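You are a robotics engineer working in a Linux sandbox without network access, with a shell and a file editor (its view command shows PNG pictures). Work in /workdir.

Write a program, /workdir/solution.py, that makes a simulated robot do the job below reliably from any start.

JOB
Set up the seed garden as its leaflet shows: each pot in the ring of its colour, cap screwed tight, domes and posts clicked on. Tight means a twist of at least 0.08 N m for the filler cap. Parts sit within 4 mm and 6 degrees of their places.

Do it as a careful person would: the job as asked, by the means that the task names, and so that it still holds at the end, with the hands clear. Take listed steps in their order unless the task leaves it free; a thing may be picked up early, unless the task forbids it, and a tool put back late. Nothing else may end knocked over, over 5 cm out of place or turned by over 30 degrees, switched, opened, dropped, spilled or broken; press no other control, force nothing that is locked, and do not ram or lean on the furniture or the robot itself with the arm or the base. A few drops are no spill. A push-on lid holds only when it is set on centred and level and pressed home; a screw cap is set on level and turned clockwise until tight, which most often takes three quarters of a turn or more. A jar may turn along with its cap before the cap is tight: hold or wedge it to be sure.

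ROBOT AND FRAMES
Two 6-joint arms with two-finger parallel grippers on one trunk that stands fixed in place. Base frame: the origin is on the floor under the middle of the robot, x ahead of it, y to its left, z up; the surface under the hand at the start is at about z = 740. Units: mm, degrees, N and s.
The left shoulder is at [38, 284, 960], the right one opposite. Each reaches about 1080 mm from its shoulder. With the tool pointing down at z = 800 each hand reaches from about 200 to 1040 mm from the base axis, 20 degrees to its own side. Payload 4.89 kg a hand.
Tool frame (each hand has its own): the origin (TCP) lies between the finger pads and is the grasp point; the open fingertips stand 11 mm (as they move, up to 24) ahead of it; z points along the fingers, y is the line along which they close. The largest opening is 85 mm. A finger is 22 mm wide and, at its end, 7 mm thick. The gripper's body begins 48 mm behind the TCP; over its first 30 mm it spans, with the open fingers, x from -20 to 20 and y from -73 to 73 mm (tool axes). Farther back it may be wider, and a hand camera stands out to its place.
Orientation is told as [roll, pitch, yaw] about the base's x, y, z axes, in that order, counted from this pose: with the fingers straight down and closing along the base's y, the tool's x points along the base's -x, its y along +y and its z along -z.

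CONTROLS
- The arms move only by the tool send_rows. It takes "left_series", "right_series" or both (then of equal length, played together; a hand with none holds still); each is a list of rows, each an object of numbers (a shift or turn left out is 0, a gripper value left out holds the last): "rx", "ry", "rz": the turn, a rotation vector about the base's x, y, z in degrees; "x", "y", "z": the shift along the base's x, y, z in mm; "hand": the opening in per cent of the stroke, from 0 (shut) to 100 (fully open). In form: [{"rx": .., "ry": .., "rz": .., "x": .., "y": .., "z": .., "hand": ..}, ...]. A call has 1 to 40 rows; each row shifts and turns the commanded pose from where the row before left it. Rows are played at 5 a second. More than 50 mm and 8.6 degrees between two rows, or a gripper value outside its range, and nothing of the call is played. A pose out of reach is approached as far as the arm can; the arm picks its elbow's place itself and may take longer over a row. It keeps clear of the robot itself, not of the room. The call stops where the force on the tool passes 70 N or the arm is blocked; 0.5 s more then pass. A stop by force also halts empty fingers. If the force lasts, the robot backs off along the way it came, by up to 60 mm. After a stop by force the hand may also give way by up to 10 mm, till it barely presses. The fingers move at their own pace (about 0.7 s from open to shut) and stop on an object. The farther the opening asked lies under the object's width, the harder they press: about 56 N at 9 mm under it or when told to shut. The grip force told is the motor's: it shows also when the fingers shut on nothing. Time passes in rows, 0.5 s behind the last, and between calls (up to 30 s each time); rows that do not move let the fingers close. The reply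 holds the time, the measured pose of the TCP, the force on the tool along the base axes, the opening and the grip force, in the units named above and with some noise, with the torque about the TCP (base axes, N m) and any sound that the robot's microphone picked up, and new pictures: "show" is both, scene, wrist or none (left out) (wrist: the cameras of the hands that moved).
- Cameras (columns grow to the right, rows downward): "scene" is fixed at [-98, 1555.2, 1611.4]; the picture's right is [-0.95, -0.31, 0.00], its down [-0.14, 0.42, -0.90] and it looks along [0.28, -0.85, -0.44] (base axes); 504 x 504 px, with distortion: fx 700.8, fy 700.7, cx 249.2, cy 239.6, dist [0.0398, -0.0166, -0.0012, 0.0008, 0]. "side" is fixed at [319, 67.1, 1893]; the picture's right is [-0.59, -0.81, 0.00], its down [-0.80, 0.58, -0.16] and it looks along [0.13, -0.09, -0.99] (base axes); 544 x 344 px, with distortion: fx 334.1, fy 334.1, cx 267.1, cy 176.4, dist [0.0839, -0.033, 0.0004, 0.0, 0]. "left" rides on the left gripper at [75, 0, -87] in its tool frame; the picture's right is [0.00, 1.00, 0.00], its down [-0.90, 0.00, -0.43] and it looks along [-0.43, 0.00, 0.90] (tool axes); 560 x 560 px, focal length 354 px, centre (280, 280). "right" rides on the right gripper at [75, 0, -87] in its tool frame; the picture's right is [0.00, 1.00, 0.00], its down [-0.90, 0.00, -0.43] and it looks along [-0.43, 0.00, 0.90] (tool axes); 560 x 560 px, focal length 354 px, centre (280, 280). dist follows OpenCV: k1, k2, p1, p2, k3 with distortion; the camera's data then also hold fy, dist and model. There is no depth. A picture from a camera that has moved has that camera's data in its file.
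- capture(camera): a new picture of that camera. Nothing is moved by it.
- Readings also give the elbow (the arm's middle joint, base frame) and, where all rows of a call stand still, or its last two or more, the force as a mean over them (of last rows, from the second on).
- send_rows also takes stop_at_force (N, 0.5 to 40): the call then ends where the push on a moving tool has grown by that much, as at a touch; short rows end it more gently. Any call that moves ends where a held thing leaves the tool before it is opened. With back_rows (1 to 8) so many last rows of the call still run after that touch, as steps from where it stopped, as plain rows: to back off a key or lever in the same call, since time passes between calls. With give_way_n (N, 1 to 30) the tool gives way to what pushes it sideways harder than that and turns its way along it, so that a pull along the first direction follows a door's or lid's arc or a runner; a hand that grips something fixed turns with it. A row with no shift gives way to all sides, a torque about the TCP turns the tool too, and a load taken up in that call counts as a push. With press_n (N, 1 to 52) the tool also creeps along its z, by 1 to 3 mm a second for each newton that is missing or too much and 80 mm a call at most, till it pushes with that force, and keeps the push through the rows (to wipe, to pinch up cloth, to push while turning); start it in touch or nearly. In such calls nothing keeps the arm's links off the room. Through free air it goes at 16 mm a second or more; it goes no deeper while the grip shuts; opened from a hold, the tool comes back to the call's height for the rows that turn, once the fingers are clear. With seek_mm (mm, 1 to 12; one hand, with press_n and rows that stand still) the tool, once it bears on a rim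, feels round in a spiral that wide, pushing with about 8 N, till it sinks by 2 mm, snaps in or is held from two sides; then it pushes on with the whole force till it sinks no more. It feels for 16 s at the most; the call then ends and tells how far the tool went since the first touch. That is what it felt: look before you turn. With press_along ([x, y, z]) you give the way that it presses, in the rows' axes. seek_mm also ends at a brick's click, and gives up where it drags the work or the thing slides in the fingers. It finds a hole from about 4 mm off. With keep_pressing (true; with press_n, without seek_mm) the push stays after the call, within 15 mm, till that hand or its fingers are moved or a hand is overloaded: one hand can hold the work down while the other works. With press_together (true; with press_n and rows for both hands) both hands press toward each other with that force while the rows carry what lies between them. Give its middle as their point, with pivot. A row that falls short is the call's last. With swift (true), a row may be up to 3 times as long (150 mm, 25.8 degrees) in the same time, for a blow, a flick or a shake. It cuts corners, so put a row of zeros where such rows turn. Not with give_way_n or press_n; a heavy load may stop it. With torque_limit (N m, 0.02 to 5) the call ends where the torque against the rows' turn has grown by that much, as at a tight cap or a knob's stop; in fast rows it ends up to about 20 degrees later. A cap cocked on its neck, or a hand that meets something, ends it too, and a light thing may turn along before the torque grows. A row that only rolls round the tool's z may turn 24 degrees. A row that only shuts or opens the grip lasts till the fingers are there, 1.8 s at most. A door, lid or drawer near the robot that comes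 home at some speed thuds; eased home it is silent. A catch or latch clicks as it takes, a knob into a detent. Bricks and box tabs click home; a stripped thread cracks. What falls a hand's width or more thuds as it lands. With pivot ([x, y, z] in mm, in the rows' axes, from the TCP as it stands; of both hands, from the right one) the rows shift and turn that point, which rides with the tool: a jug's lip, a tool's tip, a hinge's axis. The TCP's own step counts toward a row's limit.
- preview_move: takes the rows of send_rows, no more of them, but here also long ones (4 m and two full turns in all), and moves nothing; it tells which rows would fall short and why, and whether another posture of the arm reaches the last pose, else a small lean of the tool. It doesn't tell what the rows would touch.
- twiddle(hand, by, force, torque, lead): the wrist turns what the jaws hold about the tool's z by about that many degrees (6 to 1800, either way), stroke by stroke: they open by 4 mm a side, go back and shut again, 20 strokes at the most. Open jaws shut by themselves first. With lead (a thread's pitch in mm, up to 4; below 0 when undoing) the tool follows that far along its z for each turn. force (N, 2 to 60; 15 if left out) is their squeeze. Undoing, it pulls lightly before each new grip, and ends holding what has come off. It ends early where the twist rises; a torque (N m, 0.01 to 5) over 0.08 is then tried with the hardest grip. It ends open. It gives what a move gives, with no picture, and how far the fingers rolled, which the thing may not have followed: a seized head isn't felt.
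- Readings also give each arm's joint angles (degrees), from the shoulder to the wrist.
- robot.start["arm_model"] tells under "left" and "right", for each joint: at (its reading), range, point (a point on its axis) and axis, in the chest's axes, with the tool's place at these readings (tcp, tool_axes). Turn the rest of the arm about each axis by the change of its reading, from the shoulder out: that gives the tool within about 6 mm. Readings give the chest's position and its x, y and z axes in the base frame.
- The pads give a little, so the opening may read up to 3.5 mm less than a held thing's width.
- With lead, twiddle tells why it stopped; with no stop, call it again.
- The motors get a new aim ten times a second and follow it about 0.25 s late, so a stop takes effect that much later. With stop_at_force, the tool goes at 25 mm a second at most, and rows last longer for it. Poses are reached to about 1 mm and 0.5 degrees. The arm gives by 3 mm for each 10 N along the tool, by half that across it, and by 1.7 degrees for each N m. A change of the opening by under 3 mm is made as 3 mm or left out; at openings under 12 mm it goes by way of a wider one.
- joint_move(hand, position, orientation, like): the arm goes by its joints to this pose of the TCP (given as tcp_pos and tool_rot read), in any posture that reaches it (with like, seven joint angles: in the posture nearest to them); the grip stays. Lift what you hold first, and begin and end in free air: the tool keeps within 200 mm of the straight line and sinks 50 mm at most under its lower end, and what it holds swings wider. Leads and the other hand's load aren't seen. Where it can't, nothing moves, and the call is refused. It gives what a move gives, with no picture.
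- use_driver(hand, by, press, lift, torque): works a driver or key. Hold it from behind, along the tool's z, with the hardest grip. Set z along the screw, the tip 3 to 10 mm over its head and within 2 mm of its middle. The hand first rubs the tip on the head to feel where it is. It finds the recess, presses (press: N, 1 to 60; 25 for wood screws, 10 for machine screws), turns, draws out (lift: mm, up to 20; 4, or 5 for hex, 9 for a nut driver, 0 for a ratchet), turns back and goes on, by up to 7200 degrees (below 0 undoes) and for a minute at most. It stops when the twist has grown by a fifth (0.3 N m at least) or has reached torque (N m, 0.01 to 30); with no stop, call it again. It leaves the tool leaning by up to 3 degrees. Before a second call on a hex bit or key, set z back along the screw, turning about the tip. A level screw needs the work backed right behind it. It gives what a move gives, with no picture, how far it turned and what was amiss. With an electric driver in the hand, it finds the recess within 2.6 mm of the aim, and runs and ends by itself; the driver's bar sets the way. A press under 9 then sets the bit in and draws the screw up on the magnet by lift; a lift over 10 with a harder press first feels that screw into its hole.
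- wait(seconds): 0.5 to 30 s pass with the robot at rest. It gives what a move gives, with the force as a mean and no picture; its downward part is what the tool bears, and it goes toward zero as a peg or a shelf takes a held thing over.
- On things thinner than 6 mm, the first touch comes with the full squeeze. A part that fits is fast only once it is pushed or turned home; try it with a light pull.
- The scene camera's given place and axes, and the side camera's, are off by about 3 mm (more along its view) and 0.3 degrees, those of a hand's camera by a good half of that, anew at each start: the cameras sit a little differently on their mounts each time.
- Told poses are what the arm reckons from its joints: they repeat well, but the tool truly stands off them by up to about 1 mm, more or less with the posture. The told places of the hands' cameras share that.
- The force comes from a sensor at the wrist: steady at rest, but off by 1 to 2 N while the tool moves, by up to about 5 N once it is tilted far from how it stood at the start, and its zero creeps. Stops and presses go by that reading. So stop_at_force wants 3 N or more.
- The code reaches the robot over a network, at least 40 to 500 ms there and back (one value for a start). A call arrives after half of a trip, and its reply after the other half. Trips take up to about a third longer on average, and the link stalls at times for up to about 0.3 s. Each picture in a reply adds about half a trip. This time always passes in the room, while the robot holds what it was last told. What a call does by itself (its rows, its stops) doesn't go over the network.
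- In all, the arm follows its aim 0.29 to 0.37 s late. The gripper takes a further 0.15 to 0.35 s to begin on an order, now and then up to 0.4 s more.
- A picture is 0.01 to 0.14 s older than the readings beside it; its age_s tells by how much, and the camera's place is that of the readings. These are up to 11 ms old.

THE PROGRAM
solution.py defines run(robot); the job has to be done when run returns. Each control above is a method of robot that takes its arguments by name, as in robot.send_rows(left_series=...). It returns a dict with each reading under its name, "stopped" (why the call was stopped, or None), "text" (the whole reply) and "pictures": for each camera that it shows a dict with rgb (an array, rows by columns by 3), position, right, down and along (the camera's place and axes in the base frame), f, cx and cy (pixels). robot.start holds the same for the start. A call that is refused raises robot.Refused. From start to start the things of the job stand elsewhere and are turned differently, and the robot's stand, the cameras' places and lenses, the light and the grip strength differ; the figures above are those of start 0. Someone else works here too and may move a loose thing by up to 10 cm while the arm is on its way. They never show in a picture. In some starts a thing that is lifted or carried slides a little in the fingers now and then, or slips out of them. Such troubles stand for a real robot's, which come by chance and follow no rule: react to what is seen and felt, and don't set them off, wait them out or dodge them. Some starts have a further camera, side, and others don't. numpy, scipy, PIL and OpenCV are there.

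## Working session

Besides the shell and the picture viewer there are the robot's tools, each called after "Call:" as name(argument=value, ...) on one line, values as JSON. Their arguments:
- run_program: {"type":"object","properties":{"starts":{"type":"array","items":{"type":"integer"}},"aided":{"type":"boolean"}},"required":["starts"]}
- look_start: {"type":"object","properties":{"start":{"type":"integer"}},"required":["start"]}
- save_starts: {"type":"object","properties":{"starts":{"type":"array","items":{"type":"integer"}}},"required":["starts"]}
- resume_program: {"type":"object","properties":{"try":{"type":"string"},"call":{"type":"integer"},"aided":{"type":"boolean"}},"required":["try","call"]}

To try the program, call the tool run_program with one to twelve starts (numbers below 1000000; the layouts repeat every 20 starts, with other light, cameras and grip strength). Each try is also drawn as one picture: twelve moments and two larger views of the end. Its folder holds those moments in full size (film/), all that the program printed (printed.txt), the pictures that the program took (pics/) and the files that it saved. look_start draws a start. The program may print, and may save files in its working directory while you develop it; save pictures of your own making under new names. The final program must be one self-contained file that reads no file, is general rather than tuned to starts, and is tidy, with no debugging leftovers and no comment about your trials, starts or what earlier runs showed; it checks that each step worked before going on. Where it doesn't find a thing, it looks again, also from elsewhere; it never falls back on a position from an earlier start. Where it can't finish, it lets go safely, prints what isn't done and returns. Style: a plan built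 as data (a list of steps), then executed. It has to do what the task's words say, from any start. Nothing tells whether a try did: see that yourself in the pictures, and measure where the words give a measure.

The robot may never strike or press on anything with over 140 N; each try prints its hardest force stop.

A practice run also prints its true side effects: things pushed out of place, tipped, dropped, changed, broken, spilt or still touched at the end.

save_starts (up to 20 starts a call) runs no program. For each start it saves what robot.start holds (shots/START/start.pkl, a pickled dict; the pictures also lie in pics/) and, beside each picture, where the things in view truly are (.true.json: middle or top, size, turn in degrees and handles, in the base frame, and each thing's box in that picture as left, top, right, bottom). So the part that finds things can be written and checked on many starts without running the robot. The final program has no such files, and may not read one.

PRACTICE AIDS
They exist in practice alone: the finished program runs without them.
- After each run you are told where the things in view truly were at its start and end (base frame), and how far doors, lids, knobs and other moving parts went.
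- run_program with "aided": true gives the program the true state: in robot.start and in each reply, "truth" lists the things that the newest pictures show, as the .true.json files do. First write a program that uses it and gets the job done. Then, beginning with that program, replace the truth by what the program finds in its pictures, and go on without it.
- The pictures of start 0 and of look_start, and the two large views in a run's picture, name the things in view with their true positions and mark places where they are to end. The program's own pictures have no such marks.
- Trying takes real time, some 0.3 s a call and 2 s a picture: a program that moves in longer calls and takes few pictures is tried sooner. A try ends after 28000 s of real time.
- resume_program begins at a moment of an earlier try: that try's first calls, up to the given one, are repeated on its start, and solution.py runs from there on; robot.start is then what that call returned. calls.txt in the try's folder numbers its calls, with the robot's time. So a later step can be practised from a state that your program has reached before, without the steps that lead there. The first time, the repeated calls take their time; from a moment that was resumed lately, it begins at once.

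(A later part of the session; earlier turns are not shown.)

```bash
cd /workdir; ls; wc -l src/*.py; cat src/p1_vision.py
```

```text
build.py
caps.py
cases.pkl
cs.py
dev.py
domes.py
ed.py
ends.py
ev.py
falls.py
found.pkl
fv.py
grid.py
lg.sh
m0.py
m1.py
m2.py
m3.py
m4.py
pics
prof.py
rescore.py
runs
shots
show.py
side.py
solution.py
src
src_025
src_029
src_032
start0
stats.py
t.png
t1.png
t1.py
t10.py
t2.png
t2.py
t3.png
t3.py
t4.py
t5.py
t6.py
t7.py
t8.py
t9.py
tl.py
tools_list.py
up.py
v
x_drop.py
x_fall.py
x_lost.py
x_side.py
x_slip.py
  131 src/hooks.py
  690 src/p1_vision.py
  163 src/p2_arm.py
  385 src/p3_bench.py
  235 src/p4_job.py
 1604 total
"""Sets up the seed garden as its leaflet shows.

Each part is found with a hand's camera by fitting its drawn shape to the edges in the
picture.  It is measured again in the fingers just over its place, set in by feel, and
checked in a new picture before the next step of PLAN begins.
Lengths are in mm, angles in degrees; a pose is a 4 x 4 matrix.
"""
from dataclasses import dataclass, field, replace
from functools import cache, cached_property
from itertools import count, product

import cv2
import numpy as np
from scipy.spatial.transform import Rotation


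# ---------------------------------------------------------------------------- poses

def shift(x=0.0, y=0.0, z=0.0):
    pose = np.eye(4)
    pose[:3, 3] = x, y, z
    return pose


def turn(x=0.0, y=0.0, z=0.0):
    """The turn by a rotation vector."""
    pose = np.eye(4)
    pose[:3, :3] = Rotation.from_rotvec([x, y, z], degrees=True).as_matrix()
    return pose


def inverse(pose):
    return np.linalg.inv(pose)


def carry(pose, points):
    return np.asarray(points, float) @ pose[:3, :3].T + pose[:3, 3]


def origin(pose):
    return pose[:3, 3].copy()


def moved_to(pose, point):
    return shift(*(point - origin(pose))) @ pose


def heading(pose):
    return float(np.degrees(np.arctan2(pose[1, 0], pose[0, 0])))


def tilt_of(pose):
    return float(np.degrees(np.arccos(np.clip(pose[2, 2], -1, 1))))


def turn_between(first, second):
    """The rotation vector, in base axes, that takes the first pose's axes to the second's."""
    return Rotation.from_matrix(second[:3, :3] @ first[:3, :3].T).as_rotvec(degrees=True)


def length(vector):
    return float(np.linalg.norm(vector))


def unit(vectors):
    return vectors / np.maximum(np.linalg.norm(vectors, axis=-1, keepdims=True), 1e-9)


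def spread(first, last):
    return np.linspace(first, last, int(abs(last - first) / 8) + 2)


# ---------------------------------------------------------------------------- shapes
# An edge yields sample points with their tangents and the way out of the surface that it
# bounds.  Its cue tells that surface from its surroundings: a colour, "light", "dark" or "any".

@dataclass
class Rim:
    """A level circle; half is +1 for the arc that faces the eye, -1 for the far one."""
    z: float
    radius: float
    cue: str
    half: int = 0
    centre: tuple = (0, 0)

    def sample(self, eye):
        angle = np.linspace(0, 2 * np.pi, int(np.clip(2.2 * self.radius, 12, 40)), endpoint=False)
        out = np.c_[np.cos(angle), np.sin(angle), 0 * angle]
        points = np.array([*self.centre, self.z]) + self.radius * out
        facing = np.sum(unit(eye - points) * out, axis=1)
        keep = facing * self.half >= (0.08 if self.half > 0 else 0)
        return points[keep], np.cross([0, 0, 1], out)[keep], out[keep]


@dataclass
class Flank:
    """The two outlines of a cone from radius r0 at z0 to radius r1 at z1."""
    z0: float
    r0: float
    z1: float
    r1: float
    cue: str
    centre: tuple = (0, 0)

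    def sample(self, eye):
        to_eye = eye[:2] - self.centre
        slope = (self.r1 - self.r0) / (self.z1 - self.z0)
        cosine = (self.r0 + slope * (eye[2] - self.z0)) / max(length(to_eye), 1e-6)
        if abs(cosine) > 0.9:
            return np.zeros((3, 0, 3))
        z = np.linspace(self.z0, self.z1, int(np.clip((self.z1 - self.z0) / 3, 3, 24)))
        angle = np.arctan2(to_eye[1], to_eye[0]) + np.repeat([1, -1], len(z)) * np.arccos(cosine)
        out = np.c_[np.cos(angle), np.sin(angle), 0 * angle]
        z = np.tile(z, 2)[:, None]
        points = np.array([*self.centre, 0]) + (self.r0 + slope * (z - self.z0)) * out + z * [0, 0, 1]
        return points, slope * out + [0, 0, 1], out


@dataclass
class Frame:
    """The straight sides of a level rectangle, without its round corners."""
    z: float
    half_x: float
    half_y: float
    corner: float
    cue: str
    centre: tuple = (0, 0)
    sides: int = 4    # with 2, only its ends along x

    def sample(self, eye):
        points, outs = [], []
        for out in np.array([[1, 0, 0], [-1, 0, 0], [0, 1, 0], [0, -1, 0]])[:self.sides]:
            reach, span = (self.half_x, self.half_y) if out[0] else (self.half_y, self.half_x)
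            along = np.linspace(-1, 1, int(np.clip(span / 4, 5, 26)))[:, None] * (span - self.corner)
            points.append(np.array([*self.centre, self.z]) + reach * out + along * np.cross([0, 0, 1], out))
            outs.append(np.tile(out, (len(along), 1)))
        outs = np.concatenate(outs).astype(float)
        return np.concatenate(points), np.cross([0, 0, 1], outs), outs


@dataclass
class Cone:
    z0: float
    r0: float
    z1: float
    r1: float
    centre: tuple = (0, 0)
    cue: str = "light"

    def gap(self, points):
        """How far the points lie outside; below zero inside."""
        z = points[..., 2]
        radius = np.interp(z, [self.z0, self.z1], [self.r0, self.r1])
        aside = np.linalg.norm(points[..., :2] - self.centre, axis=-1) - radius
        return np.maximum(aside, np.maximum(self.z0 - z, z - self.z1))

    def points(self):
        z, angle = np.meshgrid(spread(self.z0, self.z1), np.radians(np.arange(0, 360, 15)))
        radius = np.interp(z, [self.z0, self.z1], [self.r0, self.r1])
        return np.stack([radius * np.cos(angle), radius * np.sin(angle), z], -1).reshape(-1, 3) + [*self.centre, 0]


@dataclass(eq=False)
class Contour:
    """One cone's share in the silhouette of a stack of them, from whichever side it is seen."""
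    cone: Cone
    stack: list
    cue: str

    def sample(self, eye):
        x, y, z = eye - [0, 0, (self.cone.z0 + self.cone.z1) / 2]
        axes = turn(z=np.degrees(np.arctan2(y, x)))[:3, :3].T
        return [part @ axes for part in self.seen_from(3 * round(np.degrees(np.arctan2(np.hypot(x, y), z)) / 3))]

    @cache
    def seen_from(self, angle):
        cone = self.cone
        eye = carry(turn(y=angle), [0, 0, 400]) + [0, 0, (cone.z0 + cone.z1) / 2]
        parts = [Flank(cone.z0, cone.r0, cone.z1, cone.r1, self.cue).sample(eye)]
        for z, radius, face in ((cone.z0, cone.r0, -1), (cone.z1, cone.r1, 1)):
            points, tangents, outs = Rim(z, radius, self.cue).sample(eye)
            parts.append((points, tangents, 0.3 * outs + [0, 0, face]))
        points, tangents, outs = map(np.concatenate, zip(*parts))
        rays = (points + 0.4 * outs)[:, None] + np.arange(-60, 61, 2)[:, None] * unit(eye - points)[:, None]
        grazing = np.min([other.gap(rays) for other in self.stack], axis=(0, 2)) > 0
        return points[grazing], tangents[grazing], outs[grazing]


@dataclass
class Box:
    x: tuple
    y: tuple
    z: tuple

    def gap(self, points):
        low, high = np.sort([self.x, self.y, self.z]).T
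        return np.max(np.maximum(low - points, points - high), axis=-1)

    def points(self):
        return np.stack(np.meshgrid(spread(*self.x), spread(*self.y), spread(*self.z)), -1).reshape(-1, 3)


@dataclass
class Shape:
    """Edges to look for and solids that hide or hinder, with the origin under the middle."""
    name: str
    height: float
    radius: float
    edges: list
    solids: list
    round: bool = True
    flat: float = 1.0    # the share of its width along y that a grip leaves it
    tint: str = None     # the colour by which it is told from others of its shape

    @cached_property
    def points(self):
        return np.concatenate([solid.points() for solid in self.solids])

    @cached_property
    def crown(self):
        """Points just inside its upper end, where its colour shows from any side."""
        return self.points[self.points[:, 2] > 0.7 * self.height] * [0.85, 0.85, 1]

    @cached_property
    def resting_tilt(self):
        """The tilt at which it lies on its side."""
        heights = {tilt: carry(turn(y=tilt), self.points)[:, 2] for tilt in range(70, 111)}
        return min(heights, key=lambda tilt: heights[tilt].mean() - heights[tilt].min())

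    @cached_property
    def toppled(self):
        """The shape as it is looked for when it lies or leans."""
        return replace(self, edges=[Contour(cone, self.solids, cue)
                                    for cone in self.solids for cue in (self.tint or cone.cue, "any")])

    def outline(self, eye):
        parts = [edge.sample(eye) for edge in self.edges]
        cues = np.repeat([edge.cue for edge in self.edges], [len(part[0]) for part in parts])
        return (*(np.concatenate([part[i] for part in parts]) * [1, self.flat, 1] for i in range(3)), cues)


RING_COLOURS = ("green", "purple", "yellow", "orange")
RINGS = dict(zip(RING_COLOURS, [(-99, -20), (-33, -20), (33, -20), (99, -20)]))
SLEEVE, NECK, HANDLE = (-66, 34), (66, 34), (0, 31)
PEGS = [(157, -20), (-157, -20)]

TANK = Shape("tank", 75, 175, [
    Frame(74.5, 139.6, 59.7, 16, "light"), Frame(74.5, 136.6, 56.7, 14, "dark"),
    Frame(74.5, 139.6, 59.7, 16, "sage"), Frame(2, 140, 60, 16, "sage"),
    Rim(33.3, 17.3, "light", 0, SLEEVE), Rim(33.3, 13.9, "dark", 0, SLEEVE),
    *[Frame(29, 14.5, 14.7, 4, "light", (np.sign(x) * 156.5, y)) for x, y in PEGS],
    *[Frame(29, 14.5, 14.7, 4, "sage", (np.sign(x) * 156.5, y)) for x, y in PEGS]],
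    [*[Box((-140, 140), (side * 57, side * 60), (0, 75)) for side in (1, -1)],
     *[Box((side * 137, side * 140), (-60, 60), (0, 75)) for side in (1, -1)],
     Cone(0, 17.3, 22, 17.3, SLEEVE)], round=False)

LUG = Shape("lug", 43, 21, [
    Frame(29.3, 14.7, 14.7, 4, "sage"), Frame(29.3, 14.7, 14.7, 4, "light"),
    *2 * [Rim(42.3, 3.7, "any"), Rim(29.5, 4, "any", 1)]],
    [Box((-14.7, 14.7), (-14.7, 14.7), (0, 29)), Cone(29, 3.7, 42, 3.7)])

RACK = Shape("rack", 22, 42, [], [Box((-19, 19), (-38, 38), (0, 22))])

DECK = Shape("deck", 10.5, 155, [
    *[Rim(10.5, 25.4, colour, 0, ring) for colour, ring in RINGS.items()],
    Frame(10.4, 143.1, 63.1, 18, "light"), Rim(10.5, 7.4, "dark", 0, SLEEVE), Rim(21.5, 10.2, "dark", 0, NECK)],
    [Box((-143, 143), (-63, 63), (7.5, 10.5)), Box((-136, 136), (-56, 56), (0, 7.5)),
     Box((-28, 28), (25, 37), (10.5, 31)), Cone(10.5, 14, 21.5, 14, NECK)], round=False)

BAR = Shape("lamp bar", 14, 172, [
    Frame(14, 120.1, 10, 2, "sage"), Frame(13.9, 171.1, 20, 10, "light"),
    *8 * [Frame(14, 120.1, 10, 2, "dark", sides=2)], *[Rim(14, 4.8, "dark", 0, (x, 0)) for x, _ in PEGS]],
    [Box((-171, 171), (-20, 20), (0, 14))], round=False)

FLOAT = Shape("float", 79, 13, [
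    Rim(77.3, 5, "red", -1), Flank(69, 5, 76, 5, "red"), Rim(68, 5, "red", 1), Flank(24, 5, 65, 5, "any"),
    Rim(18.5, 13.1, "light"), Flank(3, 13.1, 16, 13.1, "any"), Rim(1, 13.1, "any", 1)],
    [Cone(0, 13, 18.5, 13), Cone(18.5, 5, 68, 5), Cone(68, 5, 79, 5, cue="red")])

CAP = Shape("cap", 15.5, 17, [
    Rim(14.8, 16.9, "sage", -1), Rim(14.8, 16.9, "light", 1), Rim(0, 16.8, "any", 1)],
    [Cone(0, 17, 15, 17)])

SEATED_POT = Shape("pot", 59.3, 21, [
    *2 * [Rim(58.7, 13.9, "dark")], Rim(59.3, 17.2, "light", 1), Rim(53.3, 20.7, "light", 1)],
    [Cone(0, 12.2, 41, 16), Cone(41, 20.8, 53.3, 20.8), Cone(53.3, 17.2, 59.3, 17.2)])
POTS = {colour: replace(SEATED_POT, name=colour + " pot", tint=colour, edges=[
    Rim(58.3, 13.3, "dark"), Rim(59.3, 17.2, "light", 1), Rim(53.3, 20.7, "light", 1), Rim(59.3, 17.2, colour, -1),
    Rim(53.3, 20.8, colour, -1), Flank(42, 20.8, 52, 20.8, colour)]) for colour in RING_COLOURS}
BARE_POTS = {colour: replace(pot, edges=[*pot.edges, Flank(3, 12.5, 40, 15.9, colour), Rim(0.3, 12.1, colour, 1)])
             for colour, pot in POTS.items()}

SPONGE = Shape("sponge", 65.5, 12.5, [
    Rim(65.2, 12.4, "any", -1), Rim(65.2, 12.4, "light", 1), *2 * [Rim(65.4, 2.8, "dark")],
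    Flank(26, 10, 63, 12.3, "any")],
    [Cone(0, 8.4, 65.2, 12.4)], tint="brown")
HELD_SPONGE = replace(SPONGE, edges=[
    Rim(65.2, 12.4, "dark", -1), Flank(3, 8.6, 52, 11.6, "any"), Rim(0.5, 8.1, "any", 1)])

DOME = Shape("dome", 31, 20.6, [
    Rim(26, 20, "any", -1), Flank(2, 20.6, 24, 20.5, "any"), Rim(0.5, 20.7, "any", 1)],
    [Cone(0, 20.5, 26, 20.3), Cone(26, 20, 30, 8)], tint="blue")

POST = Shape("post", 156, 7.5, [
    Rim(154.4, 3.9, "dark", -1), Flank(142, 3.9, 153, 3.9, "dark"), Rim(140, 3.9, "dark", 1),
    Rim(140, 7.2, "light"), Flank(12, 7.45, 137, 7.45, "any"), Rim(0, 7.45, "any", 1)],
    [Cone(0, 7.5, 140, 7.5), Cone(140, 3.9, 155, 3.9, cue="dark")])


def fingertips(opening):
    """How far the fingertips stand ahead of the TCP."""
    return 24.0 - 13.0 * (max(opening - 10, 0) / 75) ** 2


def gripper(opening):
    """The hand's solids in the tool frame."""
    tip, half = fingertips(opening), opening / 2
    solids = [Box((-20, 20), (-40, 40), (-80, -48)), Cone(-300, 52, -70, 40), Cone(-300, 28, -64, 24, (72, 0))]
    for side in (1, -1):
        solids += [Box((-11, 11), (side * half, side * (half + 7)), (tip - 38, tip)),
                   Box((-8, 8), (side * half, side * (half + 13)), (tip - 38, tip - 6)),
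                   Box((-18, 18), (side * (half + 1), side * (half + 20)), (-60, tip - 38)),
                   Box((-14, 14), (side * half, side * (half / 2 + 52)), (-80, tip - 38))]
    return solids


@dataclass(eq=False)
class Thing:
    shape: Shape
    pose: np.ndarray
    score: float = 0.0

    def gap(self, points):
        local = carry(inverse(self.pose), points) / [1, self.shape.flat, 1]
        return np.min([solid.gap(local) for solid in self.shape.solids], axis=0)

    @property
    def points(self):
        return carry(self.pose, self.shape.points)


# ---------------------------------------------------------------------------- pictures
# Colour: hue, its tolerance, its drift in glare, least and most saturation, least and most value.
COLOURS = {
    "sage": (143, 24, 0, 0.08, 0.42, 0.12, 2), "red": (1, 9, 0, 0.42, 2, 0.2, 2),
    "green": (119, 16, 2, 0.22, 2, 0.05, 2), "purple": (266, 18, 0, 0.22, 2, 0.05, 2),
    "yellow": (48, 12, 19, 0.36, 2, 0.12, 2), "orange": (19, 11, 2, 0.45, 2, 0.12, 2),
    "brown": (23, 8, 0, 0.25, 0.75, 0.05, 0.85), "blue": (203, 18, 0, 0.07, 0.5, 0.15, 2)}


def white_of(rgb):
    """The camera's colour cast, from the picture's light and nearly grey parts."""
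    pixels = rgb[::4, ::4].reshape(-1, 3).astype(float)
    top = pixels.max(axis=1)
    pixels = pixels[(top < 245) & (top > 90) & (np.ptp(pixels, axis=1) < 0.22 * top)]
    if len(pixels) < 200:
        return np.ones(3)
    pixels = pixels[pixels.sum(axis=1) >= np.median(pixels.sum(axis=1))]
    return np.median(pixels / pixels.mean(axis=1, keepdims=True), axis=0)
< truncated lines 424-498 >
...value) / 0.1]
                image = np.clip(0.5 + np.min(margins, axis=0), 0, 1).astype(np.float32)
            self.maps[cue, blur] = image
        return self.maps[cue, blur]

    def agreement(self, pixels, normals, cues, reach, blur=0.0):
        """How well the two sides of each edge point bear out its cue, from -1 to 1.

        The edge points run along the first axis."""
        result = np.zeros(pixels.shape[:-1])
        for cue in set(cues):
            chosen = cues == cue
            inside, outside = (read(self.map(cue, blur), pixels[chosen] + side * reach * normals[chosen])
                               for side in (-1, 1))
            step = inside - outside
            if cue not in COLOURS:
                step = {"light": step, "dark": -step, "any": np.abs(step)}[cue].max(axis=-1)
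                step = step / np.minimum(0.02 + 0.08 * (inside + outside).mean(axis=-1), 0.12)
            result[chosen] = np.clip(step, -1, 1)
        return result

    def find_edges(self, pixels, normals, cues, reach):
        """For each edge point the offset along its normal to the likeliest edge, and that edge's quality."""
        offsets = np.arange(-reach - 1, reach + 1.01, 0.5)
        line = pixels[:, None] + offsets[:, None] * normals[:, None]
        sideways = normals[:, None, ::-1] * [1, -1]
        profile = sum(read(self.rgb, line + step * sideways) for step in (-1, 0, 1)) / 3
        slope = np.linalg.norm(profile[:, 2:] - profile[:, :-2], axis=2)
        before, here, after = slope[:, :-2], slope[:, 1:-1], slope[:, 2:]
        offsets, line = offsets[2:-2], line[:, 2:-2]
        quality = np.clip(2 * self.agreement(line, np.broadcast_to(normals[:, None], line.shape), cues, 2.0), 0, 1)
        quality *= np.clip(here / 0.02 - 0.5, 0, 1) * ((here >= before) & (here > after))
        best = np.argmax(quality * np.sqrt(here) * np.exp(-(offsets / reach) ** 2), axis=1)
        pick = np.arange(len(best)), best
        fine = 0.25 * (before - after)[pick] / np.minimum((before - 2 * here + after)[pick], -1e-6)
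        inside, outside = (np.clip((read(self.rgb, line[pick] + side * normals).min(axis=1) - 0.93) / 0.06, 0, 1)
                           for side in (-3, 3))   # overexposed white spreads over its edge
        return offsets[best] + np.clip(fine, -0.25, 0.25) + 0.55 * (outside - inside), quality[pick]


# ---------------------------------------------------------------------------- finding and measuring

def visible_outline(shape, pose, view, others):
    """The edge points, in the base frame, that neither the thing itself nor anything else hides."""
    eye = origin(view.pose)
    points, tangents, outs, cues = shape.outline(carry(inverse(pose), eye))
    points, tangents, outs = carry(pose, points), tangents @ pose[:3, :3].T, outs @ pose[:3, :3].T
    steps = np.r_[2.5:100:2.5, 100:length(eye - origin(pose)):5]
    rays = points[:, None] + steps[:, None] * unit(eye - points)[:, None]
    seen = read(view.free, view.project(points)) > 0.99
    seen &= Thing(shape, pose).gap(rays).min(axis=1) > -0.6
    for other in others:
        if length((origin(other.pose) - origin(pose))[:2]) < shape.radius + other.shape.radius + 160:
            seen[seen] &= other.gap(rays[seen]).min(axis=1, initial=1) > -0.3
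    return points[seen], tangents[seen], outs[seen], cues[seen]


def rate(shape, pose, views, others=()):
    """The share of the visible outline that the pictures bear out.

    Little outline earns little, and so does a thing of the wrong colour."""
    found, coloured = [], []
    for view in views:
        points, tangents, outs, cues = visible_outline(shape, pose, view, others)
        crown = view.project(carry(pose, shape.crown))
        showing = read(view.free, crown)
        if shape.tint and showing @ read(view.map(shape.tint), crown) < 0.45 * showing.sum():
            return 0.0
        pixels, normals = view.project_edges(points, tangents, outs)
        offsets, quality = view.find_edges(pixels, normals, cues, 2.5)
        found.extend(quality * np.exp(-(offsets / 1.3) ** 4))
        for colour in COLOURS.keys() & set(cues):
            coloured.extend(read(view.map(colour), (pixels - 2 * normals)[cues == colour]))
    share = sum(found) / max(len(found), 20 if shape.round else 70)
    return float(min(share, 0.25 + np.mean(coloured)) if len(coloured) > 10 else share)


def match(shape, pose, view, others, reach):
    """The visible edge points, their normals in the picture, and the offsets and qualities of the edges found."""
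    points, tangents, outs, cues = visible_outline(shape, pose, view, others)
    pixels, normals = view.project_edges(points, tangents, outs)
    return points, normals, *view.find_edges(pixels, normals, cues, reach)


def robust_step(rows, misses, weights, prior, reach):
    """The step in some unknowns that best explains the misses, heedless of outliers.

    The unknowns are counted in their own likely sizes, and stand at prior now."""
    step = np.zeros(len(prior))
    for tolerance in np.geomspace(reach, max(reach / 5, 0.45), 6):
        weight = weights / (1 + ((misses - rows @ step) / tolerance) ** 2) ** 1.5
        stiffness = rows.T @ (weight[:, None] * rows) + np.eye(len(prior))
        step = np.linalg.solve(stiffness, rows.T @ (weight * misses) - prior)
    return step


def fit(shape, pose, views, slack, others=(), frame=None, reaches=(5, 4, 3, 2, 2)):
    """Moves a shape from its guessed pose onto the edges in the pictures.

    slack: how far it may shift and turn along and about the axes of frame (by default the base's
    axes at the shape's origin)."""
    frame = shift(*origin(pose)) if frame is None else frame
    guess, change = pose, np.zeros(6)
    for reach in reaches:
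        evidence = []
        for view in views:
            points, normals, offsets, quality = match(shape, pose, view, others, reach)
            local = carry(inverse(view.pose), points)
            push = np.c_[normals, -np.sum(normals * local[:, :2], axis=1) / local[:, 2]] * view.focal / local[:, 2:]
            push = push @ view.pose[:3, :3].T @ frame[:3, :3]
            twist = np.radians(np.cross(carry(inverse(frame), points), push))
            evidence.append((np.c_[push, twist] * slack, offsets, quality))
        change += robust_step(*map(np.concatenate, zip(*evidence)), change, reach)
        pose = frame @ shift(*(change * slack)[:3]) @ turn(*(change * slack)[3:]) @ inverse(frame) @ guess
    return Thing(shape, pose, rate(shape, pose, views, others))


def fit_rig(shape, pose, views, others):
    """Fits the camera's mount and the arm's skew to pictures of a level thing from several sides.

    Gives the thing's pose, and its score in the picture that bears it out least."""
    rig, mount, skew = views[0].rig, views[0].rig.mount, views[0].rig.skew
    slack = np.r_[8, 8, 8, 3, 3, 3, 3, 0.3, 0.3, 0.3, 0.5, 0.5, np.full(3 * len(views), 0.4)]

    def assume(change):
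        """Sets the rig accordingly; gives the thing's pose for each picture, as the readings err a little."""
        place, spin, offset, tilt, lean, errors = np.split(change * slack, [3, 4, 7, 10, 12])
        rig.mount, rig.skew = mount @ shift(*offset) @ turn(*tilt), turn(*lean) @ skew
        return [shift(*place + error) @ pose @ turn(z=spin[0]) for error in errors.reshape(-1, 3)]

    def across(change):
        """Where the matched points come to lie in the pictures, measured along their normals."""
        return np.concatenate([np.sum(view.project(carry(seen, own)) * normal, axis=1)
                               for view, seen, own, normal in zip(views, assume(change), owns, normals)])

    change = np.zeros(len(slack))
    for reach in (10, 8, 6, 4, 3, 2, 2):
        poses = assume(change)
        points, normals, offsets, quality = zip(*(match(shape, seen, view, others, reach)
                                                  for seen, view in zip(poses, views)))
        owns = [carry(inverse(seen), matched) for seen, matched in zip(poses, points)]
        rows = np.array([across(change + nudge) - across(change) for nudge in 0.01 * np.eye(len(slack))]).T / 0.01
        change += robust_step(rows, np.concatenate(offsets), np.concatenate(quality), change, reach)
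    poses = assume(change)
    score = min(rate(shape, seen, [view], others) for seen, view in zip(poses, views))
    return Thing(shape, np.mean(poses, axis=0), score)


def rough_scores(shape, pose, shifts, view, step):
    """How well the picture suits the shape at pose plus each of the shifts, to within step."""
    eye = origin(view.pose)
    points, tangents, outs, cues = shape.outline(carry(inverse(pose), eye))
    if not shape.round:
        points, tangents, outs, cues = points[::3], tangents[::3], outs[::3], cues[::3]
    axes, points = pose[:3, :3].T, carry(pose, points)
    _, normals = view.project_edges(points, tangents @ axes, outs @ axes)
    pixels = view.project(points[:, None] + shifts)
    reach = max(1.5, round(0.7 * step * view.focal / length(eye - origin(pose))))
    agreement = view.agreement(pixels, np.broadcast_to(normals[:, None], pixels.shape), cues, reach, reach / 2)
    weights = np.where(cues == "any", 0.6, 1.0)
    return weights @ (np.maximum(agreement, -0.3) * read(view.free, pixels)) / weights.sum()


def square(half, step):
    ticks = np.arange(-half, half + 1e-6, step)
    return np.stack([*np.meshgrid(ticks, ticks), np.zeros((len(ticks),) * 2)], axis=-1).reshape(-1, 3)


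LEVEL_SLACK = (8, 8, 0.7, 0, 0, 4)


def stands_clear(shape, pose, others, margin):
    core = carry(pose, np.linspace([0, 0, 0], [0, 0, shape.height], 9))
    return all(other.gap(core).min() > margin for other in others if other.shape is not RACK)


def distinct(shape, seeds, others, most):
    """The best poses among (score, pose) pairs that differ from each other and lie in no other thing."""
    chosen = []
    for _, pose in sorted(seeds, key=lambda seed: -seed[0]):
        if len(chosen) < most and stands_clear(shape, pose, others, 0) and all(
                length(origin(pose) - origin(other)) > 12 or length(turn_between(pose, other)) > 20 for other in chosen):
            chosen.append(pose)
    return chosen


def search(shape, view, centre, half, others, turns=(0,)):
    """Upright things of this shape that stand at centre's height and within half of it, the best first."""
    step, tile = (2.5, 20) if shape.round else (9, 72)
    shifts, seeds, found = square(tile, step), [], []
    colours = [cue for cue in [shape.tint] + [edge.cue for edge in shape.edges] if cue in COLOURS]
    for place in centre + square(2 * tile * np.ceil((half - tile) / (2 * tile)), 2 * tile):
        around = view.project(place + square(tile + shape.radius, step) + [0, 0, 0.9 * shape.height])
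        showing = read(view.free, around) * (read(view.map(colours[0], 2), around) if colours else 1)
        for angle in turns if showing.max() > 0.3 else ():
            pose = shift(*place) @ turn(z=angle)
            scores = rough_scores(shape, pose, shifts, view, step)
            seeds.append((scores.max(), shift(*shifts[scores.argmax()]) @ pose))
    for pose in distinct(shape, seeds, others, 8):
        if len(turns) > 1:
            pose = sharpen(shape, [pose @ turn(z=angle) for angle in range(-4, 5)], square(step, 3), [view])
        found.append(fit(shape, pose, [view], LEVEL_SLACK, others, reaches=(4, 3, 2, 2)))
    return sorted(found, key=lambda thing: -thing.score)


def sharpen(shape, poses, shifts, views):
    """The one of these poses, with the one of these shifts, that suits the pictures best."""
    scores = np.array([sum(rough_scores(shape, pose, shifts, view, 3) for view in views) for pose in poses])
    pose, best = np.unravel_index(scores.argmax(), scores.shape)
    return shift(*shifts[best]) @ poses[pose]


def joint_scores(shape, attitude, places, views):
    """How well the pictures together suit the shape with its middle at each of the places.

    Each picture is scored on one level plane, and that is looked up along its rays to the places."""
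    step, tile, centre = 5, 22, places.mean(axis=0)
    tiles = int(np.ceil((np.ptp(places[:, 0]) + 60) / (step * tile)))
    shifts, scores = square(step * (tile - 1) / 2, step), []
    for view in views:
        plane = np.array([rough_scores(shape, shift(*centre + middle) @ attitude, shifts, view, step)
                          for middle in square(step * tile * (tiles - 1) / 2, step * tile)], np.float32)
        plane = plane.reshape(tiles, tiles, tile, tile).swapaxes(1, 2).reshape(tiles * tile, -1)
        eye = origin(view.pose) - centre
        hits = eye + (places - centre - eye) * eye[2] / (eye[2] - (places - centre)[:, 2:])
        scores.append(read(plane, (hits[:, :2] / step + (len(plane) - 1) / 2).reshape(len(set(places[:, 2])), -1, 2)))
    return (np.sum(scores, axis=0) - 0.5 * np.min(scores, axis=0)).ravel()


def locate(shape, views, centre, half, others):
    """Things of this shape at any height and in any attitude, from three pictures; the best first."""
    middle = shift(z=shape.height / 2)
    places = np.concatenate([centre + square(half, 4) + [0, 0, z] for z in np.arange(-6, 92 + shape.height / 2, 6)])
    for other in others:
        if other.shape is not RACK:
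            places = places
    step, seeds, found = np.degrees(16 / max(shape.height, 2 * shape.radius)), [], []
    for tilt in np.linspace(0, 180, round(180 / step) + 1) if shape.round else (0,):
        girth = 360 * np.sin(np.radians(tilt)) if shape.round else 360
        for angle in np.linspace(0, 360, int(girth / step) + 1, endpoint=False):
            attitude = turn(z=angle) @ turn(y=tilt) @ turn(z=-angle * shape.round) @ inverse(middle)
            scores = joint_scores(shape.toppled if tilt > 35 else shape, attitude, places, views)
            for _ in range(3 if tilt else 8):
                best = places[scores.argmax()]
                seeds.append((scores.max() + 0.2 * (not tilt), shift(*best) @ attitude))
                scores[np.abs(places - best).max(axis=1) < 25] = 0
    shifts = np.array(list(product(range(-4, 5, 2), repeat=3)))
    for pose in distinct(shape, seeds, others, 16):
        look = shape.toppled if tilt_of(pose) > 35 else shape
        leans = list(product((-step / 3, 0, step / 3), repeat=2)) if tilt_of(pose) > 1 else [(0, 0)]
        pose = sharpen(look, [pose @ middle @ turn(*lean) @ inverse(middle) for lean in leans], shifts, views)
        swing = 4 if tilt_of(pose) > 1 or not shape.round else 0
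        pose = fit(look, pose, views, (4, 4, 4, swing, swing, swing), others, pose @ middle, (4, 3, 2, 2)).pose
        scores = sorted(rate(look, pose, [view], others) for view in views)
        if stands_clear(shape, pose, others, 2):
            found.append(Thing(look, pose, np.average(scores, weights=(1, 3, 2)) - 0.01 * swing))
    return sorted(found, key=lambda thing: -thing.score)
```

```bash
cd /workdir; cat src/p2_arm.py
```

```text
# ---------------------------------------------------------------------------- arms

DOWN = turn(y=180)
STILL = [{"x": 0.0}]
STROKE = 85.3
YAW_LIMIT = 136


class Mishap(Exception):
    """Something went otherwise than planned, so that the step has to be taken up afresh."""


def pointing(yaw, pitch=0.0):
    return turn(z=yaw) @ turn(y=pitch) @ DOWN


def yaw_of(tool):
    """The tool's turn about the vertical, apart from its lean."""
    *_, z, w = Rotation.from_matrix((tool @ DOWN)[:3, :3]).as_quat()
    return float((np.degrees(2 * np.arctan2(z, w)) + 180) % 360 - 180)


def leaning(tool, lean):
    """The hand swung round its pads, with the fingertips no lower than before."""
    return above(tool @ shift(z=12) @ turn(y=lean) @ shift(z=-12), 0.14 * abs(lean))


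def above(pose, height):
    return shift(z=height) @ pose


def at_height(pose, z):
    return above(pose, z - pose[2, 3])


def jaws(opening):
    return {} if opening is None else {"hand": float(np.clip(100 * opening / STROKE, 0, 100))}


class Arm:
    """One arm: its readings, the pose that it was last told, its camera and what it holds."""

    def __init__(self, robot, side):
        self.robot, self.side = robot, side
        self.outward = 1 if side == "left" else -1
        self.rig, self.calibrated = Rig(np.eye(4)), False
        self.load, self.in_hand = None, None  # the part in the fingers and its pose in the tool frame
        self.clicked = False
        self.note(robot.start)
        self.aim = self.tool
        picture = robot.start["pictures"][side]
        axes = Rotation.from_matrix(np.array([picture["right"], picture["down"], picture["along"]]).T)
        self.rig.mount = inverse(self.tool) @ shift(*picture["position"]) @ turn(*axes.as_rotvec(degrees=True))

    @property
    def tool(self):
        return self.rig.tool(self.reading)

    def note(self, reply):
        side = self.side
        attitude = Rotation.from_euler("xyz", reply[f"{side}_tool_rot"], degrees=True).as_rotvec(degrees=True)
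        self.reading = shift(*reply[f"{side}_tcp_pos"]) @ turn(*attitude) @ DOWN
        self.opening, self.grip_force = reply[f"{side}_grip_width"], reply[f"{side}_grasp_force"]
        self.clicked |= any(line.startswith("heard") and ("snap" in line or "click" in line)
                            for line in reply["text"].splitlines())
        if self.load:
            self.load.pose = self.tool @ self.in_hand
        return reply

    def grips(self, part):
        return self.grip_force > 1.2 and abs(self.opening - part.kind.width + 2) < 5

    def play(self, rows, **options):
        """Plays the rows; tells why they were stopped, or None."""
        for first in range(0, len(rows), 40):
            reply = self.note(self.robot.send_rows(**{f"{self.side}_series": rows[first:first + 40]}, **options))
            if reply["stopped"] or "press_n" in options:
                self.aim = self.tool
            if self.load and not self.grips(self.load):
                part, self.load = self.load, None
                part.lost = True
                raise Mishap(f"the {part.name} slipped out of the fingers")
            if reply["stopped"]:
                return reply["stopped"]
        return None

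    def rows_to(self, goal, pace, arc=8):
        """Rows of at most pace mm and arc degrees straight to the goal, turning the way that the wrist allows."""
        swing = yaw_of(goal) - yaw_of(self.aim)
        if abs(swing) > 150:
            halfway = moved_to(turn(z=swing / 2) @ self.aim, (origin(self.aim) + origin(goal)) / 2)
            return self.rows_to(halfway, pace, arc) + self.rows_to(goal, pace, arc)
        way, spin = origin(goal) - origin(self.aim), turn_between(self.aim, goal)
        steps = int(max(length(way) / pace, length(spin) / arc)) + 1
        self.aim = goal
        return steps * [dict(zip(("x", "y", "z", "rx", "ry", "rz"), (np.r_[way, spin] / steps).tolist()))]

    def reaches(self, *goals):
        aim = self.aim
        rows, self.aim = [row for goal in goals for row in self.rows_to(goal, 200, 45)], aim
        return "fall short" not in self.robot.preview_move(**{f"{self.side}_series": rows})["text"]

    def move(self, *goals, pace=45, opening=None, within=3.0):
        """Goes through free air by way of the goals; the jaws take the opening after the first of them."""
        for _ in range(3):
            legs = [self.rows_to(goal, min(pace, 30) if self.load else pace) + 2 * STILL for goal in goals]
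            legs[0][-1] = STILL[0] | jaws(opening)
            stopped = self.play(sum(legs, []))
            if stopped and "left the tool" not in stopped:
                raise Mishap(f"the {self.side} arm was {stopped}")
            if stopped:
                continue
            way, spin = origin(self.tool) - origin(self.aim), turn_between(self.aim, self.tool)
            miss = max(length(way), 1.5 * length(spin))
            share = 1 if miss > 1.3 else 0.4   # small misses are mostly the motors' steps
            self.aim = moved_to(turn(*share * spin) @ self.aim, origin(self.aim) + share * way)
            if miss < within:
                return
            goals = goals[-1:]
        if length(origin(self.tool) - origin(goals[-1])) > 3:
            raise Mishap(f"the {self.side} arm fell short of its goal")

    def feel(self, *goals, force=5, pace=2):
        """Goes slowly by way of the goals till it touches something; tells how much of the way is left."""
        self.play([row for goal in goals for row in self.rows_to(goal, pace) + STILL], stop_at_force=force)
        return length(origin(goals[-1]) - origin(self.tool))

    def sink(self, *goals):
        """Goes down among things, ready to stop at a touch."""
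        if self.feel(*goals, force=6, pace=5) > 3:
            self.move(above(self.tool, 15), pace=10)
            raise Mishap(f"the {self.side} hand met something on its way down")

    def press(self, force, *goals, **options):
        """Pushes down with that force, for a moment or on the way through the goals."""
        rows = [row for goal in goals for row in self.rows_to(goal, 4)] or 7 * STILL
        return self.play(rows, press_n=force, press_along=[0, 0, -1], **options)

    def twist(self):
        """The torque about the vertical that the hand bears."""
        return np.mean([self.robot.wait(seconds=0.5)[f"{self.side}_wrist_torque"][2] for _ in range(3)])

    def set_opening(self, opening):
        if self.play([jaws(opening)] + 2 * STILL):
            self.play(4 * STILL)
            if abs(self.opening - opening) > 3:
                self.play([jaws(opening)] + 2 * STILL)

    def look(self):
        picture = self.robot.capture(camera=self.side)["pictures"][self.side]
        if self.rig.white is None:
            self.rig.white = white_of(picture["rgb"])
        return View(picture, self.rig, self.reading, self.opening)

    def viewpoint(self, target, distance, yaw, pitch, aside, lean):
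        """The pose from which the camera has the target at that distance, in the clear part of its picture.

        The hand leans back toward its shoulder by lean."""
        axis = unit(np.cross(target - [40, 285 * self.outward, 0], [0, 0, 1]))
        attitude, ahead = turn(*lean * axis) @ pointing(yaw, pitch), [-0.18 * distance, aside, distance]
        return moved_to(attitude, target - carry(attitude, origin(self.rig.mount) + ahead))
```

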